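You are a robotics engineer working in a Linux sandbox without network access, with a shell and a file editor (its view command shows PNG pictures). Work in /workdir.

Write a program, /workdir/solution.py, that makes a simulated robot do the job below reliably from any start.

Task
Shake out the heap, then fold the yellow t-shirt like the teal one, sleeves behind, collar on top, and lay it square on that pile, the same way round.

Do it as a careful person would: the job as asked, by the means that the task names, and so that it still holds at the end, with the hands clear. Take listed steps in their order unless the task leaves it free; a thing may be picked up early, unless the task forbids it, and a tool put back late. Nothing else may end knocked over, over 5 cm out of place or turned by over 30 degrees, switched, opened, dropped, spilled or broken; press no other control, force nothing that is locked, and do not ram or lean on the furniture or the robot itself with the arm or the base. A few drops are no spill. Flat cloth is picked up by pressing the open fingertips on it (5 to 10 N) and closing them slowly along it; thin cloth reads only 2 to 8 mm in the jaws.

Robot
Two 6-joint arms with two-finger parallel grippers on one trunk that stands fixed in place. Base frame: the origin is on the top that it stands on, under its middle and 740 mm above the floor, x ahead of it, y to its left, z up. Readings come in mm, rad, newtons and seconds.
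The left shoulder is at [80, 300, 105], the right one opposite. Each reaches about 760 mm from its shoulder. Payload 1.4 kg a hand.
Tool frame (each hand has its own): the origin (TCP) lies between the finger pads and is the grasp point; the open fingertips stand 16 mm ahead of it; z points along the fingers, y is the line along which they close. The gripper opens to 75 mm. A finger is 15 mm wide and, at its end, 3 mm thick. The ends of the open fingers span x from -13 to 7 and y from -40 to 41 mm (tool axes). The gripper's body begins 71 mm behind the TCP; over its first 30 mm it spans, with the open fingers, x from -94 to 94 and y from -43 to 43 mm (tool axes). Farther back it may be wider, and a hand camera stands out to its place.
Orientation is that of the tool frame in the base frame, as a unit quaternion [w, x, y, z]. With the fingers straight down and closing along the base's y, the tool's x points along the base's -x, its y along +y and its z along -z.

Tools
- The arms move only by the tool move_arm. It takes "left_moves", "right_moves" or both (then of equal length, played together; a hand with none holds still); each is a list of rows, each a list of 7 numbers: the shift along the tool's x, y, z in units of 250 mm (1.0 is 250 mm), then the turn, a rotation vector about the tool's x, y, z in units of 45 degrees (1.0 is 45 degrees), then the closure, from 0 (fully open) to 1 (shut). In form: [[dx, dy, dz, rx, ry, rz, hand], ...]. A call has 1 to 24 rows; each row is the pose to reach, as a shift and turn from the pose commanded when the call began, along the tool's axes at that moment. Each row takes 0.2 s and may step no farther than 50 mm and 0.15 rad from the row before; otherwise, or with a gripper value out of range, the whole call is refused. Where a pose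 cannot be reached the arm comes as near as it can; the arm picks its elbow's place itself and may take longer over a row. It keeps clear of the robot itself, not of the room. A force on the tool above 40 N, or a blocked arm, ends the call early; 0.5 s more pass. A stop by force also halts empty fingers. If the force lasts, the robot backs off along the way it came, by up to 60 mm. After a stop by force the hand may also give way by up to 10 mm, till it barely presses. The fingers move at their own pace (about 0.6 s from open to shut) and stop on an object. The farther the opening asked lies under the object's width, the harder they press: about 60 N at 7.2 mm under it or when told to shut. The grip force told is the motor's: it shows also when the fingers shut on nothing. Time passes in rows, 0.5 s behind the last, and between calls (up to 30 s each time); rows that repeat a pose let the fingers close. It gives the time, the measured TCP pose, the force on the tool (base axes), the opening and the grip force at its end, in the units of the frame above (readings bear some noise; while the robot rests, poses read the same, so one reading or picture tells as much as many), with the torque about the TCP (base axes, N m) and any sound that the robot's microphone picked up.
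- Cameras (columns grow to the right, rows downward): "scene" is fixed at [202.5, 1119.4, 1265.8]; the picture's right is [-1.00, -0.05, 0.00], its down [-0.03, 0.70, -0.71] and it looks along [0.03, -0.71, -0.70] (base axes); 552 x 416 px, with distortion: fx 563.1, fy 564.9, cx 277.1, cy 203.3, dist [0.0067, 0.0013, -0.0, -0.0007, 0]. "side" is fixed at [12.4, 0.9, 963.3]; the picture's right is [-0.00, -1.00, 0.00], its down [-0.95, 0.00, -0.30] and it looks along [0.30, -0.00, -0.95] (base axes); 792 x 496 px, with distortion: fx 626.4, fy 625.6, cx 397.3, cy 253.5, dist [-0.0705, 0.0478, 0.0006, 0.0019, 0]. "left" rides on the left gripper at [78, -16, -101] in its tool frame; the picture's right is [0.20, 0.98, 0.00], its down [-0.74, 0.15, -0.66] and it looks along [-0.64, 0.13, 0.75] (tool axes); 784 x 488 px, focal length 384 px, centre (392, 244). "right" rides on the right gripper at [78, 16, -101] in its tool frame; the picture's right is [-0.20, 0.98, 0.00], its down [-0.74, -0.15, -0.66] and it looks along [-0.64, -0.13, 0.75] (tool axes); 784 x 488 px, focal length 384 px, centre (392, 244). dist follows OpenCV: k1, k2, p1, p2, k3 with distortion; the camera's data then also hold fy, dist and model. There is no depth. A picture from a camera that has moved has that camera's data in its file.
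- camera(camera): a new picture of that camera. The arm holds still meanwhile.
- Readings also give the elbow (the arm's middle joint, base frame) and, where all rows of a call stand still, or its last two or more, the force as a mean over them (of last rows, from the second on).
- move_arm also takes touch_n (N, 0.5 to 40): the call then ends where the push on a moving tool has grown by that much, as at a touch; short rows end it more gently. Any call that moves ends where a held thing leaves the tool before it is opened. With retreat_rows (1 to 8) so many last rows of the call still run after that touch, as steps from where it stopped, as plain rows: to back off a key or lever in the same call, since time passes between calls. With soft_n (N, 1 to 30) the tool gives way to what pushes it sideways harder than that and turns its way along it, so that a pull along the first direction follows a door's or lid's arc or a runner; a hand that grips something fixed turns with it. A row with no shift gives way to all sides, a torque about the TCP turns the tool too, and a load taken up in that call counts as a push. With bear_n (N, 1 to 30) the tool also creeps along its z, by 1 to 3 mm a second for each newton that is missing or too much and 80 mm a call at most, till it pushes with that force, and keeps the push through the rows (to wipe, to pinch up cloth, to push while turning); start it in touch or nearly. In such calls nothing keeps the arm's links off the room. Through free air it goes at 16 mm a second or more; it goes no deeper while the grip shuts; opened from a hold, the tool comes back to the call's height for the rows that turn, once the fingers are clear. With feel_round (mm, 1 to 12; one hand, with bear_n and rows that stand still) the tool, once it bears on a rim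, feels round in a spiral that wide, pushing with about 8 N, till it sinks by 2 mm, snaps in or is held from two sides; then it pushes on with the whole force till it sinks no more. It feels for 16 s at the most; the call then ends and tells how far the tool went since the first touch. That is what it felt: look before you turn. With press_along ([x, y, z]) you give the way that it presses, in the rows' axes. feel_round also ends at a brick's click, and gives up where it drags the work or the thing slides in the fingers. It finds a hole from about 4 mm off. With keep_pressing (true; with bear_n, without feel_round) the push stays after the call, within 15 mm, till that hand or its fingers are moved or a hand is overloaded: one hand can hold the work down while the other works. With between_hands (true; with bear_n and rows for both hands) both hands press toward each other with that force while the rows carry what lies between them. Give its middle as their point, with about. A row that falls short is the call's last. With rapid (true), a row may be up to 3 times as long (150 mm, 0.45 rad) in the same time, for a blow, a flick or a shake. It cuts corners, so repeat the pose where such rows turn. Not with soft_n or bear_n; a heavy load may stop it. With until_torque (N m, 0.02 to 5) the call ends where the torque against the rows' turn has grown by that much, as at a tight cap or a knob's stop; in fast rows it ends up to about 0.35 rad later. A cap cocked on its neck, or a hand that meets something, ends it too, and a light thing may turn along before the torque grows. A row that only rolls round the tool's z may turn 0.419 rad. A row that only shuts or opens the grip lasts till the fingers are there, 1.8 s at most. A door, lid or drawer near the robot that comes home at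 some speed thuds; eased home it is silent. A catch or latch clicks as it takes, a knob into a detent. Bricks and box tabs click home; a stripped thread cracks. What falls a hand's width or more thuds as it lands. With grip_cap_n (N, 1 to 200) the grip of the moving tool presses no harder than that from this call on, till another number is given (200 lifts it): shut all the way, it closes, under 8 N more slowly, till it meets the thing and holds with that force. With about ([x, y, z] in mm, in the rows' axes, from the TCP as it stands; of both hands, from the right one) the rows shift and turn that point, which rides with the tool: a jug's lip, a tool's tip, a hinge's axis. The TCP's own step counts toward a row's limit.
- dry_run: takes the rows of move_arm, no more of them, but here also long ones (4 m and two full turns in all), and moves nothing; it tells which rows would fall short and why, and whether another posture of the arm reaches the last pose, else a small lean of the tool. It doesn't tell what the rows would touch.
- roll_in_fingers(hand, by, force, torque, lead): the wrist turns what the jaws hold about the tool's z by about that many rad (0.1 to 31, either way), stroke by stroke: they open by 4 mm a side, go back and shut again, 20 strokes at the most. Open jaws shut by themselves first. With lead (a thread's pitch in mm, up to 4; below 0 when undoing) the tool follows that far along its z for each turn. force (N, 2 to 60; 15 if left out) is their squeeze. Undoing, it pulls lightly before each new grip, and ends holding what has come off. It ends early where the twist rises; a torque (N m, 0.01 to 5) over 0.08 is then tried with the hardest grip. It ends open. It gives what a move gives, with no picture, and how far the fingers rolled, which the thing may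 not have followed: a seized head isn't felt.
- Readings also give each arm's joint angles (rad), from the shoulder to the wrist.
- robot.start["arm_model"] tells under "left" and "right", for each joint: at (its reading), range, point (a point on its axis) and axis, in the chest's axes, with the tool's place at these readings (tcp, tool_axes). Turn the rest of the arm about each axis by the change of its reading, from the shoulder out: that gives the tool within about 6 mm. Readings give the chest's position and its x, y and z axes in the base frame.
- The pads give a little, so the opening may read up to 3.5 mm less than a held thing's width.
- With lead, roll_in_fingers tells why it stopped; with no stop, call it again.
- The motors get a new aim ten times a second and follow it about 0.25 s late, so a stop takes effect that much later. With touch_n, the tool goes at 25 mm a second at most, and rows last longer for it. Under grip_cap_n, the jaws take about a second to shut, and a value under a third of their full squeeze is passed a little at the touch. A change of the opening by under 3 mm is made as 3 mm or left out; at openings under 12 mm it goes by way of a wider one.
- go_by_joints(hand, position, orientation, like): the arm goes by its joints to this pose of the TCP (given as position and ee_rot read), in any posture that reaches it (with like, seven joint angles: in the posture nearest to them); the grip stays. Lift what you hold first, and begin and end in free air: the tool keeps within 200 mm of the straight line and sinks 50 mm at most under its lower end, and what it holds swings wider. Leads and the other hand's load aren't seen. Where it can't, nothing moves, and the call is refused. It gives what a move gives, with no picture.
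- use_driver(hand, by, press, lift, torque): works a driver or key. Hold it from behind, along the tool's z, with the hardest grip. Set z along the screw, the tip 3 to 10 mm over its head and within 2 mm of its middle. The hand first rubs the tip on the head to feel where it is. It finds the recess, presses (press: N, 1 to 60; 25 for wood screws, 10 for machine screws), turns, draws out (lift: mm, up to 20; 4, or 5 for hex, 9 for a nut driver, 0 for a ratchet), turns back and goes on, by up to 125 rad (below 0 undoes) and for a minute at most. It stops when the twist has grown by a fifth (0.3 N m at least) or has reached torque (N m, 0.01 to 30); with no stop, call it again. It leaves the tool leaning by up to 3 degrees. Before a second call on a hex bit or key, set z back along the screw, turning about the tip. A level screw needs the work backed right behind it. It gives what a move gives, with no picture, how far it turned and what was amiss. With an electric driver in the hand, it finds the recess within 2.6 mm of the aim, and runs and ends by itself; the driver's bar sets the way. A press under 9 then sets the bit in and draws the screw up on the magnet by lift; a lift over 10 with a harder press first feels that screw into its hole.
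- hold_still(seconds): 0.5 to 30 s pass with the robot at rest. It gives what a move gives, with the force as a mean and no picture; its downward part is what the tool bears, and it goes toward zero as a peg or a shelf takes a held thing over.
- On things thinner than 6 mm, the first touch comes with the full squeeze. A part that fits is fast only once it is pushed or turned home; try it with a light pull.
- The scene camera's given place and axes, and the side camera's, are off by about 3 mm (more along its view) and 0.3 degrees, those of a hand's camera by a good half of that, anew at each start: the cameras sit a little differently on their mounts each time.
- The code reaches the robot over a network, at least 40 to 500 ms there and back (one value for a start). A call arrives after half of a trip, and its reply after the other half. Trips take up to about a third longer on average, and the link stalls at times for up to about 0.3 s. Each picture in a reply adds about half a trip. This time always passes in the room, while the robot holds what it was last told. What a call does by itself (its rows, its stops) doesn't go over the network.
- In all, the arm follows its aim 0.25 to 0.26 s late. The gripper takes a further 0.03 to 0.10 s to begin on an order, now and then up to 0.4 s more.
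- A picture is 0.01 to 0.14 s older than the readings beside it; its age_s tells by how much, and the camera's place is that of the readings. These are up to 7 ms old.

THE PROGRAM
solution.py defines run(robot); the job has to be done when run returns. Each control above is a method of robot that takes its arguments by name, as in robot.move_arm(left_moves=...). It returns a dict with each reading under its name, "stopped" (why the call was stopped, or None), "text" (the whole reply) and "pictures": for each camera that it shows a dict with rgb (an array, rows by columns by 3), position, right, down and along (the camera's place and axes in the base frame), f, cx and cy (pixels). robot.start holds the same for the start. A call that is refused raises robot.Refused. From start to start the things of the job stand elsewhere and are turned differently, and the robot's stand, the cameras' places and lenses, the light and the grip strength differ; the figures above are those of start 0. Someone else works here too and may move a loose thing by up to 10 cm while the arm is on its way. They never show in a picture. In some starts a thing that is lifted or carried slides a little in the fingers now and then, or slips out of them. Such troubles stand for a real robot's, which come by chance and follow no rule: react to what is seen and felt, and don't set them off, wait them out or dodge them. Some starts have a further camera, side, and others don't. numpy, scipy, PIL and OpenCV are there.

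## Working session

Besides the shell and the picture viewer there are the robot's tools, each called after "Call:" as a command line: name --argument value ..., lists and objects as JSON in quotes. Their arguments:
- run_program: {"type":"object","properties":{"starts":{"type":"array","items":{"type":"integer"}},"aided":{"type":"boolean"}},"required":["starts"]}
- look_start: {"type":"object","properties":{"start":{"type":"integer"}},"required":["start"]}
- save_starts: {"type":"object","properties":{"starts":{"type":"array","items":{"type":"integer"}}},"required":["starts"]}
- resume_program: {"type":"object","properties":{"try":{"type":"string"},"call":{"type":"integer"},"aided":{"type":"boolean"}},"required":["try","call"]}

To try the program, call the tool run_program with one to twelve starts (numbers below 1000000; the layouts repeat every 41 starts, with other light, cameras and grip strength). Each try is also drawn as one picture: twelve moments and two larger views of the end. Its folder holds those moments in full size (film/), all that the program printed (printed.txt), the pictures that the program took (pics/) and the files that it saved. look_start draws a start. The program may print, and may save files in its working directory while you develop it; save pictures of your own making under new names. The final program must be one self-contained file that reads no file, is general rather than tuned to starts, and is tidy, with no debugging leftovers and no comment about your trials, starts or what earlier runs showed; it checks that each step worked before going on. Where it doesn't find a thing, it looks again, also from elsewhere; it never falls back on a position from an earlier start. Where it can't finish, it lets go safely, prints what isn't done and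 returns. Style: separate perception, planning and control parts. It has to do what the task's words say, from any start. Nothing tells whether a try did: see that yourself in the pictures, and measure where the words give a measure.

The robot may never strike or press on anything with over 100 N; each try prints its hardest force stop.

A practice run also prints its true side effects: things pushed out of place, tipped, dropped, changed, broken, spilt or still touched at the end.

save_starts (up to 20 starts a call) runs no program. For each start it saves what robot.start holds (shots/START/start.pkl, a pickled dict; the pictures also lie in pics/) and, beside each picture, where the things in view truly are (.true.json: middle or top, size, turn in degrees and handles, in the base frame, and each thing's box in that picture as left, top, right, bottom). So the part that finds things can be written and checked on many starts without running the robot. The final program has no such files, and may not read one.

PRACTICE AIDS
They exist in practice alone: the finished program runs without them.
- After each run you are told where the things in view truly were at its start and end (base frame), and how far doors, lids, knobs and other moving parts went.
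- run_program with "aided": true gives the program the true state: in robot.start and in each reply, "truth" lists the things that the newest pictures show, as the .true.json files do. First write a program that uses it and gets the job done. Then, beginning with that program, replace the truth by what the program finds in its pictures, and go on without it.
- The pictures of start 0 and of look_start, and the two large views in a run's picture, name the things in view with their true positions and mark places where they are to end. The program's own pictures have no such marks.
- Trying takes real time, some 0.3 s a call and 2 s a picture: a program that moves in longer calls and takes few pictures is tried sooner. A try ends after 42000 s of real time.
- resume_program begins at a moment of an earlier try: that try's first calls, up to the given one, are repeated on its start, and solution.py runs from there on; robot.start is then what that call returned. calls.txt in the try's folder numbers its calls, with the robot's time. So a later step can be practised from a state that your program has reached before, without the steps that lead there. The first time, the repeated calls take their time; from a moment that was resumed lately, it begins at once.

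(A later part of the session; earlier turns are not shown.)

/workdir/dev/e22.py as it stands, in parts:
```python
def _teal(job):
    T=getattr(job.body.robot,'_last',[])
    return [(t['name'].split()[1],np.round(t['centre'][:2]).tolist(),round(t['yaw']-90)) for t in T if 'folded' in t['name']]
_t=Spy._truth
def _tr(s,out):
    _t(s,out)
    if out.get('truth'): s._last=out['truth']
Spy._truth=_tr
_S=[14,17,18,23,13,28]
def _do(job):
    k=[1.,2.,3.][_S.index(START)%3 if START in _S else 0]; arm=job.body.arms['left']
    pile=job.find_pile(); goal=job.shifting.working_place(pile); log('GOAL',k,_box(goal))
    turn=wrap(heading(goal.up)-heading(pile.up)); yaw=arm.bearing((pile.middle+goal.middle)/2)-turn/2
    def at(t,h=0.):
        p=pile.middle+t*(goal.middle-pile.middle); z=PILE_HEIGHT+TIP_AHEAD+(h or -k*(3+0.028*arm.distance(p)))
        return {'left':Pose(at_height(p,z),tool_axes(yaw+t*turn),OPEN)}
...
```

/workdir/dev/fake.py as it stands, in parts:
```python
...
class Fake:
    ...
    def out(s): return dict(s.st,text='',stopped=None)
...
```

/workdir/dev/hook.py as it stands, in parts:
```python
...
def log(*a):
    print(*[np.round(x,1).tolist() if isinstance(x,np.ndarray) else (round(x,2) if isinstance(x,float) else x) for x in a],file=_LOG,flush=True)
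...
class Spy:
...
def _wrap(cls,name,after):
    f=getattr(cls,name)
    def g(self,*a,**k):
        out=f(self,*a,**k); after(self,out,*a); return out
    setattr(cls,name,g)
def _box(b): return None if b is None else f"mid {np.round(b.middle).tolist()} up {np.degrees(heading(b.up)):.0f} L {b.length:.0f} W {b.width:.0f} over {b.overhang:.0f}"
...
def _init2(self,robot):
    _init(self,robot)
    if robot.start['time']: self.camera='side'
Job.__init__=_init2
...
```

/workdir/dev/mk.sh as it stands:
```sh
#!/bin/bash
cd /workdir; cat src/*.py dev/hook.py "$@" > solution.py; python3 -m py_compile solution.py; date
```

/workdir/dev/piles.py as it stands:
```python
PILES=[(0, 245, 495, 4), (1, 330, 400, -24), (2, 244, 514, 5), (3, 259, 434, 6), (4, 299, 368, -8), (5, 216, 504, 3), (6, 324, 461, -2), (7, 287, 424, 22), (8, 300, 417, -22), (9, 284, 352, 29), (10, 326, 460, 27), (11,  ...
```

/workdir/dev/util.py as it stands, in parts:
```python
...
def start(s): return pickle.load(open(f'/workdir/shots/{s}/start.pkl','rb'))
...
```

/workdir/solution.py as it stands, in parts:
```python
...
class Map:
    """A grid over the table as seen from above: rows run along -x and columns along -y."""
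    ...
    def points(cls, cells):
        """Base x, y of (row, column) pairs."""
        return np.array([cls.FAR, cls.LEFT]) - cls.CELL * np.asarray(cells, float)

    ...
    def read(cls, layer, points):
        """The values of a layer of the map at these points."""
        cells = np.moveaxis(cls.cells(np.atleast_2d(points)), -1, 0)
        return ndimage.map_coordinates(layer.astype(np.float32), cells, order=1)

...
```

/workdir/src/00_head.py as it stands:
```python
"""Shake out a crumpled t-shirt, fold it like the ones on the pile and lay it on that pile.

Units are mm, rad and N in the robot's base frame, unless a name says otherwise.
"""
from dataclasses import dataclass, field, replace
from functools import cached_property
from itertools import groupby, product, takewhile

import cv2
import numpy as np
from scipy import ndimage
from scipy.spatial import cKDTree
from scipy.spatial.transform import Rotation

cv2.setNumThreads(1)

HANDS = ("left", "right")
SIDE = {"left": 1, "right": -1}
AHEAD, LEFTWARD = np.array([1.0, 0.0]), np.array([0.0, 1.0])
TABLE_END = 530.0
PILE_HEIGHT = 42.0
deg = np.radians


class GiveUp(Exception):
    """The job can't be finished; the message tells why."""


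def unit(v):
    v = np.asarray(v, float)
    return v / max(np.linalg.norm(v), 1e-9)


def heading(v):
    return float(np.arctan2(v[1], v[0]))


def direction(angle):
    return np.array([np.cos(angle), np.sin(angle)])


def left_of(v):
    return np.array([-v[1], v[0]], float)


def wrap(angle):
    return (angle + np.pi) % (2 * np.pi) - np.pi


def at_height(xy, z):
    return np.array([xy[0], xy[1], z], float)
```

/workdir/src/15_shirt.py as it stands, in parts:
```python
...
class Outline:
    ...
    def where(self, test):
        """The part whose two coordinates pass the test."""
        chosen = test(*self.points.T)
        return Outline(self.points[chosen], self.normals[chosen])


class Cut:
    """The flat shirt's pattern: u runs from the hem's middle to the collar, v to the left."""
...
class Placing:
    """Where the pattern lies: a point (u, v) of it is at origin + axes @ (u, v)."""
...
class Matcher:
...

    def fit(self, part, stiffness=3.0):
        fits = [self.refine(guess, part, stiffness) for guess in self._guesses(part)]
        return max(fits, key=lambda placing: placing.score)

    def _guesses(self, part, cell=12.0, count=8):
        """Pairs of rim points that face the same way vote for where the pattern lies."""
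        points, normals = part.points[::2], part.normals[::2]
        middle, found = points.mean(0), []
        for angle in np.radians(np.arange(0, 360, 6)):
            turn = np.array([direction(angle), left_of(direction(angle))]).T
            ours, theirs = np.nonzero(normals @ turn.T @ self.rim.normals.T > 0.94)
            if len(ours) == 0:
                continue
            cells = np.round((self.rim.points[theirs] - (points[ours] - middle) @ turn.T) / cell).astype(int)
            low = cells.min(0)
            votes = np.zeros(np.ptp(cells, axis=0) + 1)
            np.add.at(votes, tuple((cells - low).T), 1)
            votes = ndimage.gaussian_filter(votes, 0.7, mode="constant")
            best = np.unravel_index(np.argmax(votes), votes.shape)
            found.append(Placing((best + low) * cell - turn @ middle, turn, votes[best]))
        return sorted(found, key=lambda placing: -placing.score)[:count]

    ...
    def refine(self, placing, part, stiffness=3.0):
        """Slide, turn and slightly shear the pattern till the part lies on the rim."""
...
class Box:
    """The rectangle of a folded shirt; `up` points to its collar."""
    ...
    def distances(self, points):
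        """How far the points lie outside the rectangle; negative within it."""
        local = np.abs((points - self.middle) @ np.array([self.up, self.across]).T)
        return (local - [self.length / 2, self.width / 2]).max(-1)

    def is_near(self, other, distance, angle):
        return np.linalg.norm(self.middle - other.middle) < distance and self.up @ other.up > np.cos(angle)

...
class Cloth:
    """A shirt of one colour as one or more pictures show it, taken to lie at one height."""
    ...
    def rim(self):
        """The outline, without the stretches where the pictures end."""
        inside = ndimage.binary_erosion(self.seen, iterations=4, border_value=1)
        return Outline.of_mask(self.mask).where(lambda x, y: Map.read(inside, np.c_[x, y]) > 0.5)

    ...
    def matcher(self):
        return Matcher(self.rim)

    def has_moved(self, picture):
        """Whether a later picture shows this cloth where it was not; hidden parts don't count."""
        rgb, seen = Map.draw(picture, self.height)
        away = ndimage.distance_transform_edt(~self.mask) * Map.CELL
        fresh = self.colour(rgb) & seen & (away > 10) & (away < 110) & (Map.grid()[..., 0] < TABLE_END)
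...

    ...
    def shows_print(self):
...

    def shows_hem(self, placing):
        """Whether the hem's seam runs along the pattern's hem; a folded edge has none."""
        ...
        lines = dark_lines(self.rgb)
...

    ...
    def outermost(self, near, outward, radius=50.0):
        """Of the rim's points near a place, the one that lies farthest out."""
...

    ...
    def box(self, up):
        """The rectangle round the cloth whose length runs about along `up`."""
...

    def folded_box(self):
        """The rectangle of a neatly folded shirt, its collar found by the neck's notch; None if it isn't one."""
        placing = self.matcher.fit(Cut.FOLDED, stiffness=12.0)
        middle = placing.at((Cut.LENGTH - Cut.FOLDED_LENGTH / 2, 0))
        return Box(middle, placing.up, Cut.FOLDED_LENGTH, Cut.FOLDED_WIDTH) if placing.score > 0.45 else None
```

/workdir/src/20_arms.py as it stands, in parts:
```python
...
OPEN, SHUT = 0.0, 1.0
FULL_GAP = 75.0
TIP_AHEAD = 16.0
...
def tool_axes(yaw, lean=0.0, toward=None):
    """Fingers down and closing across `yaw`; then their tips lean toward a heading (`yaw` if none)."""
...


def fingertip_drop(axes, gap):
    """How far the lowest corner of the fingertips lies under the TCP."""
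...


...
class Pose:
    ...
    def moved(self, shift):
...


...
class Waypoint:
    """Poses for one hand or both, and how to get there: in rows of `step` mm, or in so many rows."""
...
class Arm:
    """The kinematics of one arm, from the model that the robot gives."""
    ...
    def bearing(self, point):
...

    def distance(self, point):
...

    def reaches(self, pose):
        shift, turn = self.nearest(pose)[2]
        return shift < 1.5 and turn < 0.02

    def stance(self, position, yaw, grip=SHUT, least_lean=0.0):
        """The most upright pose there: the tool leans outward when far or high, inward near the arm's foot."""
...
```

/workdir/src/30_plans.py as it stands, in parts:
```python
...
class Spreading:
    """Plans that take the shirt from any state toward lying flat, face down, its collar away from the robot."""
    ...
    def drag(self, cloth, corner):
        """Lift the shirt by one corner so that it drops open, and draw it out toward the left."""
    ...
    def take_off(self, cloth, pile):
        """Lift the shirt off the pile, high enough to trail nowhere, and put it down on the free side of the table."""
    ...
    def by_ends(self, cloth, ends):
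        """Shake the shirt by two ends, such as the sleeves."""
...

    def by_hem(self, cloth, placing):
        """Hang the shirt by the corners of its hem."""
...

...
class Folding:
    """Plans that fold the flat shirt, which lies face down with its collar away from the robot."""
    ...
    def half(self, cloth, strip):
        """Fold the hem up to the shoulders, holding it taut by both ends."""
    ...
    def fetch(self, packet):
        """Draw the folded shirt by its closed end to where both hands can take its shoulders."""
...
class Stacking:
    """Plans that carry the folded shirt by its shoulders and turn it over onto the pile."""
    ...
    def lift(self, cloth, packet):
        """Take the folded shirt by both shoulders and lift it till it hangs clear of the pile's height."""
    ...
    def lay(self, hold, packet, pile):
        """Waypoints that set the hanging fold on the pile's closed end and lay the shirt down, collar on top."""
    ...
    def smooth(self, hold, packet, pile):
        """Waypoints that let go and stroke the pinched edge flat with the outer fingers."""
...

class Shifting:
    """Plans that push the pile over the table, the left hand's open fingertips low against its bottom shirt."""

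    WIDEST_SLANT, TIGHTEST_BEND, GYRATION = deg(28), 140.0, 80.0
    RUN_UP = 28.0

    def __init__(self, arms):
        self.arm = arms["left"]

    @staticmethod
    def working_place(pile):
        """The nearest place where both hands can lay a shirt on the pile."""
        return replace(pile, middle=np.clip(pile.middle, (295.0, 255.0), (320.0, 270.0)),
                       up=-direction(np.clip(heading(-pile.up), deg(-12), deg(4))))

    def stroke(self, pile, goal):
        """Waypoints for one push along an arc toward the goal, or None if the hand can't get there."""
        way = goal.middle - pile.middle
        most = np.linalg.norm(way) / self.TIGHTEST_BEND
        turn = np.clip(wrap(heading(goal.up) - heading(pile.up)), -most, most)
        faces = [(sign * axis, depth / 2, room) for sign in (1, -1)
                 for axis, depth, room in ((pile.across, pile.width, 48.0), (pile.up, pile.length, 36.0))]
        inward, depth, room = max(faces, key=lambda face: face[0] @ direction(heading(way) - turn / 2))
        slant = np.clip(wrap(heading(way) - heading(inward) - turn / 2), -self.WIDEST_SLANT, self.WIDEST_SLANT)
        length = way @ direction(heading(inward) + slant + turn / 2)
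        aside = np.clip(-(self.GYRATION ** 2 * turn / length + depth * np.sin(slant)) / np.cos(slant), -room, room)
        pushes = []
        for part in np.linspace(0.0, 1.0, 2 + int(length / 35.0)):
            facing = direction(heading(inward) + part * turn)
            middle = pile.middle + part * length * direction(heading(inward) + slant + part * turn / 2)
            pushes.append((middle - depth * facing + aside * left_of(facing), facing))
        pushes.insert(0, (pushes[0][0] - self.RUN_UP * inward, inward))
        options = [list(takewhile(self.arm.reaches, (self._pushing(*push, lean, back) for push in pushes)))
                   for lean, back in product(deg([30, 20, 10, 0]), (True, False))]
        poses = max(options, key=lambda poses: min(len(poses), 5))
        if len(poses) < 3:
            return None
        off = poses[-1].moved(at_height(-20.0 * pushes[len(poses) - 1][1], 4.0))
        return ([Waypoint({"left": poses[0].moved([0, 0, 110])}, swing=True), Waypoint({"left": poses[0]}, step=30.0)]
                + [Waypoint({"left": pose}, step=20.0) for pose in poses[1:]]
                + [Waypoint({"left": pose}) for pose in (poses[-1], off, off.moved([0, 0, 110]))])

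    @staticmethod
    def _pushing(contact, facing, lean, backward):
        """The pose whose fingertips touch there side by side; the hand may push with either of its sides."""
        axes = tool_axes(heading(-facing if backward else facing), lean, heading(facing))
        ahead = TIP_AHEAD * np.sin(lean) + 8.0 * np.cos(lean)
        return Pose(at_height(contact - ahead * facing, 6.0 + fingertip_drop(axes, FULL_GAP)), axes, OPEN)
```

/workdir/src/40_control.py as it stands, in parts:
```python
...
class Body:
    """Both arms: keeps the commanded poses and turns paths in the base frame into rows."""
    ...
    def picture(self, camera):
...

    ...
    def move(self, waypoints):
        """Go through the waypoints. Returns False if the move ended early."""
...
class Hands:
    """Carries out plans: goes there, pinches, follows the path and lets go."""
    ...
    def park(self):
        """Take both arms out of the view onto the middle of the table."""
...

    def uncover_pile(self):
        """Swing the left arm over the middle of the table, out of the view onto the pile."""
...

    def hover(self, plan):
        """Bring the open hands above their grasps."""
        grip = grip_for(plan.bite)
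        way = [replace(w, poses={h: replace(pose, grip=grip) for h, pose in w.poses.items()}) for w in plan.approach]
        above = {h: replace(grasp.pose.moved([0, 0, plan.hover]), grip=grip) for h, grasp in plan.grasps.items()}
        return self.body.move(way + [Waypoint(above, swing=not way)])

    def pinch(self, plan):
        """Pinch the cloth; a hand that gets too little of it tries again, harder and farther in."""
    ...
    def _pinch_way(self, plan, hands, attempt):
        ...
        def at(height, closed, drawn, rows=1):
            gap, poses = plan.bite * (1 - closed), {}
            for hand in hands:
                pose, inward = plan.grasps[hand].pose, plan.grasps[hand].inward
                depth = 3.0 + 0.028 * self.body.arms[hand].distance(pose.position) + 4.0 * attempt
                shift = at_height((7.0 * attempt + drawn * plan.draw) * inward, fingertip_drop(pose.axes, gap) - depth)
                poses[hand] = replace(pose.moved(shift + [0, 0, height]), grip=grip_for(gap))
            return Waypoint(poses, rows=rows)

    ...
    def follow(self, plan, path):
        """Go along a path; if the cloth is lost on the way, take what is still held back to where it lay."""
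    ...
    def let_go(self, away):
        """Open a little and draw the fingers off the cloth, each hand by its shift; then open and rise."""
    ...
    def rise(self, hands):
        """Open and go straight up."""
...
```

View /workdir/tmp/a.png

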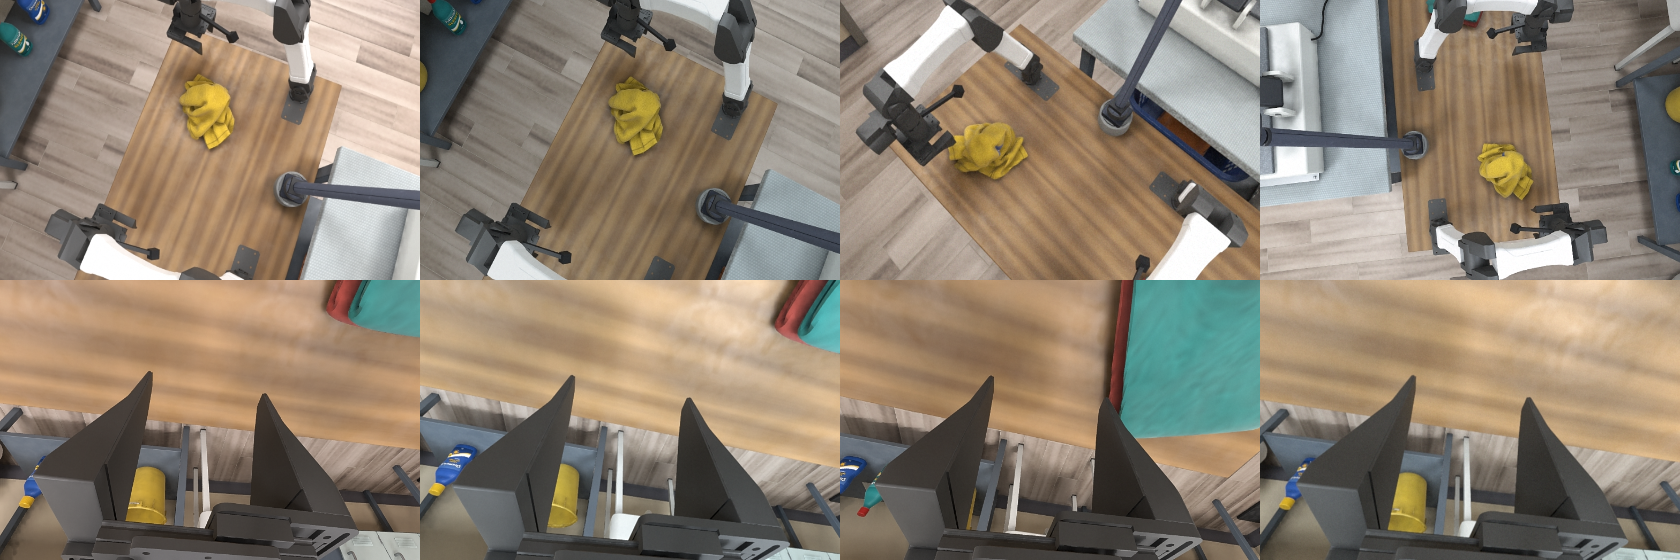

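```bash
cd /workdir; python3 - <<'P'
s=open('src/30_plans.py').read()
i=s.index('class Shifting:')
s=s[:i]+'''class Shifting:
    """Strokes of the left hand's open fingertips that bring the pile within both hands' reach, and back again.

    Each gives its waypoints and the place where the pile should then be, or None if there is no such stroke.
    """

    WIDEST_SLANT, TIGHTEST_BEND, GYRATION = deg(20), 140.0, 80.0

    def __init__(self, arms):
        self.arm = arms["left"]

    @staticmethod
    def working_place(pile):
        """The nearest place where both hands can lay a shirt on the pile."""
        return replace(pile, middle=np.clip(pile.middle, (295.0, 255.0), (335.0, 265.0)),
                       up=-direction(np.clip(heading(-pile.up), deg(-10), deg(4))))

    def draw(self, pile, goal):
        """Press on the middle of the pile and take it along."""
        turn = np.clip(wrap(heading(goal.up) - heading(pile.up)), -deg(60), deg(60))

        def at(part, height=None, **pace):
            place = pile.middle + part * (goal.middle - pile.middle)
            height = -1.8 * self.arm.pressing_depth(place) if height is None else height
            yaw = self.arm.bearing((pile.middle + goal.middle) / 2) + (part - 0.5) * turn
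            return Waypoint({"left": Pose(at_height(place, PILE_HEIGHT + TIP_AHEAD + height), tool_axes(yaw))}, **pace)

        way = [at(0, 80, swing=True), at(0, 14), at(0, rows=3), at(0)]
        way += [at(part, step=20.0) for part in (0.25, 0.5, 0.75, 1, 1, 1)] + [at(1, 80, rows=4)]
        return way, replace(goal, up=direction(heading(pile.up) + turn))

    def push(self, pile, goal):
        """Push low against the bottom shirt, from the right or from ahead, so that what lies on top isn't touched.

        A long way is gone straight, and the turn is left for its last stretch.
        """
        way = goal.middle - pile.middle
        if np.linalg.norm(way) > 120:
            return self._arc(pile, unit(way) * min(np.linalg.norm(way) - 70.0, 130.0), heading(left_of(way)))
        return self._arc(pile, way, heading(goal.up))

    def _arc(self, pile, way, end_heading):
        most = np.linalg.norm(way) / self.TIGHTEST_BEND
        turn = np.clip(wrap(end_heading - heading(pile.up)), -most, most)
        inward, depth, room = max((-pile.across, pile.width / 2, 44.0), (pile.up, pile.length / 2, 34.0),
                                  key=lambda face: face[0] @ direction(heading(way) - turn / 2))
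        slant = np.clip(wrap(heading(way) - heading(inward) - turn / 2), -self.WIDEST_SLANT, self.WIDEST_SLANT)
        length = way @ direction(heading(inward) + slant + turn / 2)
        if length < 12:
            return None
        aside = np.clip(-(self.GYRATION ** 2 * turn / length + depth * np.sin(slant)) / np.cos(slant), -room, room)
        places, touches = [pile], [(pile.middle - (depth + 30.0) * inward + aside * left_of(inward), inward)]
        for part in np.linspace(0.0, 1.0, 2 + int(length / 30.0)):
            facing = direction(heading(inward) + part * turn)
            middle = pile.middle + part * length * direction(heading(inward) + slant + part * turn / 2)
            places.append(replace(pile, middle=middle, up=direction(heading(pile.up) + part * turn)))
            touches.append((middle - depth * facing + aside * left_of(facing), facing))
        poses = max((list(takewhile(self.arm.reaches, (self._pushing(*touch, backward) for touch in touches)))
                     for backward in (True, False)), key=len)
        if len(poses) < 3:
            return None
        off = poses[-1].moved(at_height(-22.0 * touches[len(poses) - 1][1], 4.0))
        way = [Waypoint({"left": poses[0].moved([0, 0, 115])}, swing=True)]
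        way += [Waypoint({"left": pose}, step=22.0) for pose in poses + [poses[-1], off]]
        return way + [Waypoint({"left": off.moved([0, 0, 115])})], places[len(poses) - 1]

    @staticmethod
    def _pushing(touch, facing, backward, lean=deg(32)):
        """The pose whose fingertips touch there side by side; the hand may push with either of its sides."""
        axes = tool_axes(heading(-facing if backward else facing), lean, heading(facing))
        ahead = TIP_AHEAD * np.sin(lean) + 8.0 * np.cos(lean)
        return Pose(at_height(touch - ahead * facing, 6.0 + fingertip_drop(axes, FULL_GAP)), axes)
'''
open('src/30_plans.py','w').write(s)

a=open('src/20_arms.py').read()
a=a.replace('''    def reaches(self, pose):''','''    def pressing_depth(self, point):
        """How far under a surface the soft arm has to aim to press on it with 5 to 10 N."""
        return 3.0 + 0.028 * self.distance(point)

    def reaches(self, pose):''')
open('src/20_arms.py','w').write(a)

c=open('src/40_control.py').read()
c=c.replace('depth = 3.0 + 0.028 * self.body.arms[hand].distance(pose.position) + 4.0 * attempt','depth = self.body.arms[hand].pressing_depth(pose.position) + 4.0 * attempt')
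c=c.replace('''    def hover(self, plan):''','''    def survey(self, hand, places):
        """Pictures of a hand's own camera from above these places."""
        arm, pictures = self.body.arms[hand], []
        for place in places:
            pose = arm.stance(at_height(place, 165.0), arm.bearing(place), OPEN)
            self.body.move([Waypoint({hand: pose}, swing=True), Waypoint({hand: pose}, rows=2)])
            pictures.append(self.body.picture(hand))
        return pictures

    def hover(self, plan):''')
open('src/40_control.py','w').write(c)

v=open('src/15_shirt.py').read()
v=v.replace('''    def fit(self, part, stiffness=3.0):
        fits = [self.refine(guess, part, stiffness) for guess in self._guesses(part)]
        return max(fits, key=lambda placing: placing.score)

    def _guesses(self, part, cell=12.0, count=8):''','''    def fit(self, part, stiffness=3.0, up=None):
        """The best place for the part, its collar pointing about along `up` if that is given."""
        angles = deg(np.arange(0, 360, 6)) if up is None else heading(up) + deg(np.arange(-24, 25, 6))
        fits = [self.refine(guess, part, stiffness) for guess in self._guesses(part, angles)]
        return max(fits, key=lambda placing: placing.score, default=Placing(np.zeros(2), np.eye(2)))

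    def _guesses(self, part, angles, cell=12.0, count=8):''').replace("for angle in np.radians(np.arange(0, 360, 6)):","for angle in angles:")
i=v.index('    def folded_box(self):')
v=v[:i]+'''    def folded_box(self, up=None):
        """The rectangle of a folded shirt, its collar found by the neck's notch; None if too little of one shows."""
        if not self.found:
            return None
        placing = self.matcher.fit(Cut.FOLDED, 12.0, up)
        in_view = np.mean(Map.read(self.seen, placing.at(Cut.FOLDED.points)) > 0.5)
        if in_view < 0.55 or placing.score < 0.4 * in_view:
            return None
        middle = placing.at((Cut.LENGTH - Cut.FOLDED_LENGTH / 2, 0))
        return Box(middle, placing.up, Cut.FOLDED_LENGTH, Cut.FOLDED_WIDTH)

    def strays_from(self, pile):
        """How far the rim gets from the outline of a folded shirt that lies there: outward, and inward."""
        local = (self.rim.points - pile.middle) @ np.array([pile.up, pile.across]).T
        local[:, 0] += Cut.LENGTH - Cut.FOLDED_LENGTH / 2
        outline = Cut.FOLDED.points.astype(np.float32)
        inside = [cv2.pointPolygonTest(outline, (float(u), float(v)), True) for u, v in local]
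        return -min(inside), max(inside)
'''
open('src/15_shirt.py','w').write(v)
P
cat > src/50_job.py <<'P'


# ----------------------------------------------------------------------------------------------
# The job
# ----------------------------------------------------------------------------------------------

class Job:
    """Looks, chooses the next plan, has it carried out and checks what came of it."""

    ATTEMPTS, SPREADING_STEPS, STROKES = 4, 16, 6
    TEAL_HEIGHT, LAID_HEIGHT = PILE_HEIGHT - 6.0, PILE_HEIGHT + 16.0

    def __init__(self, robot):
        self.body = Body(robot)
        self.hands = Hands(self.body)
        self.spreading, self.folding = Spreading(self.body.arms), Folding(self.body.arms)
        self.stacking, self.shifting = Stacking(self.body.arms), Shifting(self.body.arms)
        self.cameras = [camera for camera in ("side", "scene") if camera in robot.start["pictures"]]
        self.pile = self.home = None
        self.left_to_do = "the yellow t-shirt is not shaken out"

    def do(self):
        for attempt in range(self.ATTEMPTS):
            if self.home is not None:
                self.clear_pile()
            packet = self.fold(*self.spread())
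            if packet is not None and self.stack(packet):
                self.left_to_do = "the pile is not back in its place"
                if not self.return_pile():
                    raise GiveUp("it can't be pushed there")
                return
        raise GiveUp("the attempts are used up")

    def wind_up(self):
        """Let go of everything and leave the pile where it belongs."""
        self.hands.rise(HANDS)
        if self.home is not None:
            self.return_pile()
        self.hands.park()

    # Looking

    def look(self, height=4.0):
        """The yellow shirt on the table."""
        self.hands.park()
        for camera in self.cameras * 2:
            cloth = Cloth([self.body.picture(camera)], is_yellow, height)
            if cloth.found:
                return cloth
        raise GiveUp("the yellow t-shirt is nowhere in view")

    def look_left(self, camera, colour, height):
        """The left arm hides some of the pile's side wherever it is, so two pictures are put together."""
        self.hands.uncover_pile()
        first = self.body.picture(camera)
        self.hands.park()
        return Cloth([first, self.body.picture(camera)], colour, height)

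    def locate_pile(self, colour, height, up=None):
        """The pile as a fixed camera shows its top shirt, or None."""
        boxes = (self.look_left(camera, colour, height).folded_box(up) for camera in self.cameras)
        return next((box for box in boxes if box is not None), None)

    def find_pile(self):
        pile = self.locate_pile(is_teal, self.TEAL_HEIGHT)
        if pile is None:
            pictures = self.hands.survey("left", [(340.0, 400.0), (280.0, 520.0), (200.0, 440.0)])
            pile = Cloth(pictures, is_teal, self.TEAL_HEIGHT).folded_box()
        if pile is None:
            raise GiveUp("the pile is nowhere in view")
        return pile

    # Carrying out a plan

    def take(self, plan, cloth):
        """Pinch as planned, unless the cloth has been moved meanwhile."""
        if not self.hands.hover(plan) or cloth.has_moved(self.body.picture(self.cameras[0])):
            return False
        if self.hands.pinch(plan):
            return True
        self.hands.rise(plan.grasps)
        return False

    def perform(self, plan, cloth):
        if plan is None:
            return False
        done = self.take(plan, cloth)
        if done:
            done = self.hands.follow(plan, plan.path)
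            self.hands.let_go(plan.away)
        self.body.move(plan.retreat)
        return done

    # Shaking out

    def spread(self):
        """Shake the shirt out till it lies ready for folding; gives the cloth and where its pattern lies."""
        self.left_to_do, history = "the yellow t-shirt is not shaken out", []
        for _ in range(self.SPREADING_STEPS):
            cloth = self.look()
            placing = cloth.matcher.fit(Cut.BODY)
            if self.lies_ready(cloth, placing):
                return cloth, placing
            plan = next((plan for plan in self.spreading_plans(cloth, placing, history) if plan is not None), None)
            if plan is None:
                raise GiveUp("the shirt lies out of reach")
            self.perform(plan, cloth)
            history.append(plan.name)
        raise GiveUp("the shirt doesn't come to lie flat")

    @staticmethod
    def lies_ready(cloth, placing):
        offset = placing.origin - Spreading.HEM_PLACE
        return (placing.score > 0.8 and not cloth.shows_print() and abs(heading(placing.up)) < deg(10)
                and -20 < offset[0] < 25 and abs(offset[1]) < 28)

    def spreading_plans(self, cloth, body, history):
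        """The plans that may bring the shirt on, the most promising first."""
        hem, top = cloth.matcher.fit(Cut.HEM), cloth.matcher.fit(Cut.TOP)
        known = body if body.score > 0.8 else top if top.score > 0.72 else None
        sleeves = []
        if known is not None:
            for side in (-1, 1) if cloth.shows_print() else (1, -1):
                outward = unit(known.at(Cut.CUFF_TOP, side) - known.at((380.0, 0.0)))
                sleeves.append(cloth.outermost(known.at((320.0, 235.0), side), outward))
            if sleeves[0][1] < sleeves[1][1] - 100:
                yield self.spreading.drag(cloth, sleeves[0])
        if hem.score > 0.85 and cloth.shows_hem(hem) and history[-3:].count("hem") < 3:
            yield self.spreading.by_hem(cloth, hem)
        if history[-3:].count("ends") < 3:
            ends = sleeves or cloth.ends()
            if np.linalg.norm(ends[0] - ends[1]) > 370:
                yield self.spreading.by_ends(cloth, ends)
        corners = cloth.corners()
        for corner in np.roll(corners, -(history[-1:] == ["drag"]), axis=0):
            yield self.spreading.drag(cloth, corner)

    # Folding

    def fold(self, cloth, placing):
        """Fold both sides in and the hem up; gives the folded shirt's box, or None if it isn't neat."""
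        self.left_to_do = "the yellow t-shirt is not folded"
        for side in (1, -1):
            if not self.perform(self.folding.side(cloth, placing, side), cloth):
                return None
            cloth = self.look()
            placing = cloth.matcher.refine(placing, Cut.BODY.where(lambda u, v: (v < 70) & (side * v < 70)))
        strip = cloth.box(placing.up)
        if not strip.measures(410.0, 192.0, 40.0) or not self.perform(self.folding.half(cloth, strip), cloth):
            return None
        cloth = self.look(12.0)
        packet = cloth.box(strip.up)
        if not packet.measures(210.0, 192.0, 40.0) or not self.perform(self.folding.fetch(packet), cloth):
            return None
        packet = self.look(12.0).box(direction(self.folding.FETCH_HEADING))
        return packet if packet.measures(232.0, 192.0, 35.0) else None

    # Stacking

    def stack(self, packet):
        """Draw the pile within reach and lay the folded shirt on it; tells whether it lies there neatly."""
        self.left_to_do = "the yellow t-shirt is folded but not on the pile"
        self.pile = self.home = self.find_pile()
        self.shift_pile(self.shifting.draw, self.shifting.working_place(self.home), is_teal, self.TEAL_HEIGHT)
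        cloth = self.look(12.0)
        packet = cloth.box(packet.up)
        hold, plan = self.stacking.lift(cloth, packet)
        if not self.take(plan, cloth):
            return False
        self.left_to_do = "the yellow t-shirt doesn't lie neatly on the pile"
        if not (self.hands.follow(plan, plan.path) and self.hands.follow(plan, self.stacking.lay(hold, packet, self.pile))
                and self.body.move(self.stacking.smooth(hold, packet, self.pile))):
            self.hands.rise(HANDS)
        laid = self.look_left(self.cameras[0], is_yellow, self.LAID_HEIGHT)
        return laid.found and laid.shows_print() and max(laid.strays_from(self.pile)) < 24

    def shift_pile(self, stroke, goal, colour, height):
        """Stroke the pile toward the goal, looking each time where it has got to."""
        for _ in range(self.STROKES):
            planned = None if self.pile.is_near(goal, 16.0, deg(10)) else stroke(self.pile, goal)
            if planned is None:
                return
            way, expected = planned
            if not self.body.move(way):
                self.hands.rise(["left"])
                expected = self.pile
            self.pile = self.locate_pile(colour, height, expected.up) or expected

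    def return_pile(self):
        """Push the pile back to where it stood; tells whether it is there."""
        self.shift_pile(self.shifting.push, self.home, is_yellow, self.LAID_HEIGHT)
        return self.pile.is_near(self.home, 42.0, deg(25))

    def clear_pile(self):
        """Take a badly laid shirt off the pile, and put the pile back to make room."""
        for _ in range(3):
            cloth = self.look_left(self.cameras[0], is_yellow, PILE_HEIGHT)
            if not cloth.found or self.pile.distances(cloth.points).min() > 0:
                break
            self.perform(self.spreading.take_off(cloth, self.pile), cloth)
        self.pile = self.find_pile()
        self.shift_pile(self.shifting.draw, self.home, is_teal, self.TEAL_HEIGHT)
        self.home = None


def run(robot):
    job = Job(robot)
    try:
        job.do()
        print("The yellow t-shirt lies folded on the pile.")
    except (GiveUp, robot.Refused) as reason:
        print(f"Not done: {job.left_to_do} ({reason}).")
        with suppress(GiveUp, robot.Refused):
            job.wind_up()
P
python3 - <<'P'
import os; os.chdir('/workdir')
h=open('src/00_head.py').read().replace('from dataclasses','from contextlib import suppress\nfrom dataclasses'); open('src/00_head.py','w').write(h)
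v=open('src/15_shirt.py').read()
v=v.replace('''    def is_near(self''','''    def measures(self, length, width, tolerance):
        """Whether it has about this size, with nothing sticking far out."""
        return max(abs(self.length - length), abs(self.width - width), self.overhang) < tolerance

    def is_near(self''')
open('src/15_shirt.py','w').write(v)
k=open('dev/hook.py').read()
k=k.replace("if robot.start['time']: self.camera='side'","if robot.start['time']: self.cameras=['side','scene']")
k+='''
def _teal(job):
    T=getattr(job.body.robot,'_last',[])
    return [(t['name'].split()[1],np.round(t['centre'][:2]).tolist(),round(t['yaw']-90)) for t in T if 'folded' in t['name']]
_t=Spy._truth
def _tr(s,out):
    _t(s,out)
    if out.get('truth'): s._last=out['truth']
Spy._truth=_tr
_wrap(Job,'look_left',lambda s,c,cam,col,*a: (log('LOOK' if col is is_yellow and cam=='side' else 'PILE'),log('TRUE',_teal(s))))
_wrap(Cloth,'strays_from',lambda s,o,p: (log('STRAYS',*map(float,o)),s.box(p.up)))
for _n in ('draw','push'): _wrap(Shifting,_n,lambda s,w,p,g,_n=_n: log('STROKE',_n,'from',_box(p)[:-20],'to',w and _box(w[1])[:-20],'goal',_box(g)[:-20]))
_wrap(Job,'stack',lambda s,ok,*a: log('RES',ok))
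_wrap(Job,'return_pile',lambda s,ok,*a: log('BACK',ok,_box(s.pile),_box(s.home)))
'''
open('dev/hook.py','w').write(k)
P
cat > dev/e24.py <<'P'
def _do(job):
    job.pile=job.home=job.find_pile()
    job.shift_pile(job.shifting.draw,job.shifting.working_place(job.home),is_teal,job.TEAL_HEIGHT)
    job.shift_pile(job.shifting.push,job.home,is_teal,job.TEAL_HEIGHT)
    log('BACK',_box(job.pile),_box(job.home)); job.hands.survey('left',[(280.,520.)]); log('TRUE',_teal(job)); raise GiveUp('shift test only')
Job.do=_do
Job.wind_up=lambda s: None
P
dev/mk.sh dev/e24.py; python3 dev/fake.py 25 036 26 | grep -v "^#" | cut -c1-170 | head -12
cat > tmp/simpush.py <<'P'
import sys,pickle; sys.path[:0]=['/workdir','/workdir/dev']
import os; os.chdir('/workdir/tmp')
from solution import *
from piles import PILES
st=pickle.load(open('/workdir/shots/0/start.pkl','rb')); chest=np.array(st['chest position'])
S=Shifting({h:Arm(st['arm_model'][h],chest) for h in HANDS}); o=[]
for n,x,y,h in PILES:
    home=Box(np.array([x,y],float),-direction(deg(h)),229,189); p=S.working_place(home); k=0
    while k<6 and not p.is_near(home,16,deg(10)):
        w=S.push(p,home)
        if w is None: break
        p=w[1]; k+=1
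    o.append(f'{n}:{k} {np.linalg.norm(p.middle-home.middle):.0f}/{np.degrees(wrap(heading(p.up)-heading(home.up))):.0f}')
print(' | '.join(o))
P
python3 tmp/simpush.py
```

```text
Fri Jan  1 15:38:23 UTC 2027
Not done: the yellow t-shirt is not shaken out (shift test only).
PILE
TRUE [('teal', [260.0, 313.0], 7), ('red', [260.0, 306.0], 4)]
fit FOLDED 0.69 [585.1, 326.4] -179
pile mid [269.0, 320.0] up -179 L 229 W 189 over 0
STROKE draw from mid [269.0, 320.0] up -17 to mid [295.0, 265.0] up -17 goal mid [295.0, 265.0] up -17
PILE
TRUE [('teal', [260.0, 313.0], 7), ('red', [260.0, 306.0], 4)]
fit FOLDED 0.71 [585.0, 331.0] -178
pile mid [269.0, 321.0] up -178 L 229 W 189 over 0
STROKE draw from mid [269.0, 321.0] up -17 to mid [295.0, 265.0] up -17 goal mid [295.0, 265.0] up -17
PILE
0:2 0/0 | 1:2 0/0 | 2:3 0/0 | 3:2 0/0 | 4:1 0/0 | 5:3 0/0 | 6:2 0/0 | 7:2 0/0 | 8:2 0/0 | 9:1 0/0 | 10:2 0/0 | 11:1 0/0 | 12:1 0/0 | 13:1 0/0 | 14:3 0/7 | 15:2 0/0 | 16:1 0/0 | 17:3 0/8 | 18:3 0/0 | 19:3 0/0 | 20:2 0/0 | 21:2 0/0 | 22:1 29/-11 | 23:3 0/1 | 24:2 0/1 | 25:1 11/0 | 26:1 0/0 | 27:2 0/0 | 28:2 0/-0 | 29:2 0/0 | 30:2 0/0 | 31:2 0/0 | 32:1 0/0 | 33:3 0/0 | 34:3 0/2 | 35:3 0/2 | 36:2 0/0 | 37:3 0/0 | 38:2 0/0 | 39:2 0/0 | 40:2 0/-0
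```

```bash
cd /workdir && ls && wc -l src/*.py dev/hook.py dev/e24.py && cat dev/e24.py && cat dev/mk.sh
```

```text
__pycache__
dev
old
pics
runs
shots
solution.py
src
start0
tmp
   52 src/00_head.py
   89 src/10_vision.py
  287 src/15_shirt.py
  186 src/20_arms.py
  380 src/30_plans.py
  232 src/40_control.py
  214 src/50_job.py
   89 dev/hook.py
    7 dev/e24.py
 1536 total
def _do(job):
    job.pile=job.home=job.find_pile()
    job.shift_pile(job.shifting.draw,job.shifting.working_place(job.home),is_teal,job.TEAL_HEIGHT)
    job.shift_pile(job.shifting.push,job.home,is_teal,job.TEAL_HEIGHT)
    log('BACK',_box(job.pile),_box(job.home)); job.hands.survey('left',[(280.,520.)]); log('TRUE',_teal(job)); raise GiveUp('shift test only')
Job.do=_do
Job.wind_up=lambda s: None
#!/bin/bash
cd /workdir; cat src/*.py dev/hook.py "$@" > solution.py; python3 -m py_compile solution.py; date
```

```bash
cd /workdir && cat src/00_head.py src/10_vision.py
```

```text
"""Shake out a crumpled t-shirt, fold it like the ones on the pile and lay it on that pile.

Units are mm, rad and N in the robot's base frame, unless a name says otherwise.
"""
from contextlib import suppress
from dataclasses import dataclass, field, replace
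from functools import cached_property
from itertools import groupby, product, takewhile

import cv2
import numpy as np
from scipy import ndimage
from scipy.spatial import cKDTree
from scipy.spatial.transform import Rotation

cv2.setNumThreads(1)

HANDS = ("left", "right")
SIDE = {"left": 1, "right": -1}
AHEAD, LEFTWARD = np.array([1.0, 0.0]), np.array([0.0, 1.0])
TABLE_END = 530.0
PILE_HEIGHT = 42.0
deg = np.radians


class GiveUp(Exception):
    """The job can't be finished; the message tells why."""


def unit(v):
    v = np.asarray(v, float)
    return v / max(np.linalg.norm(v), 1e-9)


def heading(v):
    return float(np.arctan2(v[1], v[0]))


def direction(angle):
    return np.array([np.cos(angle), np.sin(angle)])


def left_of(v):
    return np.array([-v[1], v[0]], float)


def wrap(angle):
    return (angle + np.pi) % (2 * np.pi) - np.pi


def at_height(xy, z):
    return np.array([xy[0], xy[1], z], float)


# ----------------------------------------------------------------------------------------------
# Perception: cameras and colours
# ----------------------------------------------------------------------------------------------

def project(picture, points):
    """Pixels of points in the base frame; those behind the camera land far outside."""
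    offset = np.asarray(points, float) - picture["position"]
    depth = offset @ picture["along"]
    x, y = (offset @ picture[axis] / np.maximum(depth, 1.0) for axis in ("right", "down"))
    hidden = (depth <= 1.0) | (x * x + y * y > 2.0)
    if picture.get("dist") is not None:
        k1, k2, p1, p2, k3 = picture["dist"]
        r2 = x * x + y * y
        gain = 1 + r2 * (k1 + r2 * (k2 + r2 * k3))
        x, y = (x * gain + 2 * p1 * x * y + p2 * (r2 + 2 * x * x),
                y * gain + 2 * p2 * x * y + p1 * (r2 + 2 * y * y))
    pixels = np.stack([picture["f"] * x + picture["cx"], picture.get("fy", picture["f"]) * y + picture["cy"]], -1)
    pixels[hidden] = -1e4
    return pixels


class Map:
    """A grid over the table as seen from above: rows run along -x and columns along -y."""

    FAR, NEAR, LEFT, RIGHT, CELL = 600.0, 0.0, 760.0, -520.0, 1.5
    SHAPE = (int((FAR - NEAR) / CELL), int((LEFT - RIGHT) / CELL))

    @classmethod
    def points(cls, cells):
        """Base x, y of (row, column) pairs."""
        return np.array([cls.FAR, cls.LEFT]) - cls.CELL * np.asarray(cells, float)

    @classmethod
    def cells(cls, points):
        return (np.array([cls.FAR, cls.LEFT]) - np.asarray(points, float)[..., :2]) / cls.CELL

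    @classmethod
    def read(cls, layer, points):
        """The values of a layer of the map at these points."""
        cells = np.moveaxis(cls.cells(np.atleast_2d(points)), -1, 0)
        return ndimage.map_coordinates(layer.astype(np.float32), cells, order=1)

    @classmethod
    def grid(cls):
        return cls.points(np.moveaxis(np.indices(cls.SHAPE), 0, -1))

    @classmethod
    def draw(cls, picture, height):
        """The picture laid on the level plane at this height, and which cells it covers."""
        pixels = project(picture, np.dstack([cls.grid(), np.full(cls.SHAPE, height)])).astype(np.float32)
        rgb = cv2.remap(picture["rgb"], pixels[..., 0], pixels[..., 1], cv2.INTER_CUBIC)
        rows, columns = picture["rgb"].shape[:2]
        return rgb, np.all((pixels >= 1) & (pixels <= [columns - 2, rows - 2]), axis=-1)


def chroma(rgb):
    """Log ratios red/green and green/blue, which hardly change with light and shade."""
    log = np.log(cv2.GaussianBlur(rgb.astype(np.float32), (0, 0), 0.8) + 4.0)
    return log[..., 0] - log[..., 1], log[..., 1] - log[..., 2]


def is_yellow(rgb):
    red, yellow = chroma(rgb)
    return (yellow - 0.6 * red > 0.46) & (red > -0.15)


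def is_teal(rgb):
    red, yellow = chroma(rgb)
    return (red < -0.25) & (np.abs(yellow) < 0.35)


def is_blue(rgb):
    return chroma(rgb)[1] < -0.3


def dark_lines(rgb):
    """How strongly each cell lies on a thin dark line, such as a seam."""
    log = np.log(rgb[..., :2].astype(np.float32).sum(-1) + 4.0)
    rr, rc, cc = (ndimage.gaussian_filter(log, 1.0, order=order) for order in ((2, 0), (1, 1), (0, 2)))
    return (rr + cc) / 2 + np.hypot((rr - cc) / 2, rc)


def largest_part(mask):
    labels, count = ndimage.label(mask)
    if count == 0:
        return mask
    return labels == 1 + np.argmax(np.bincount(labels.ravel())[1:])
```

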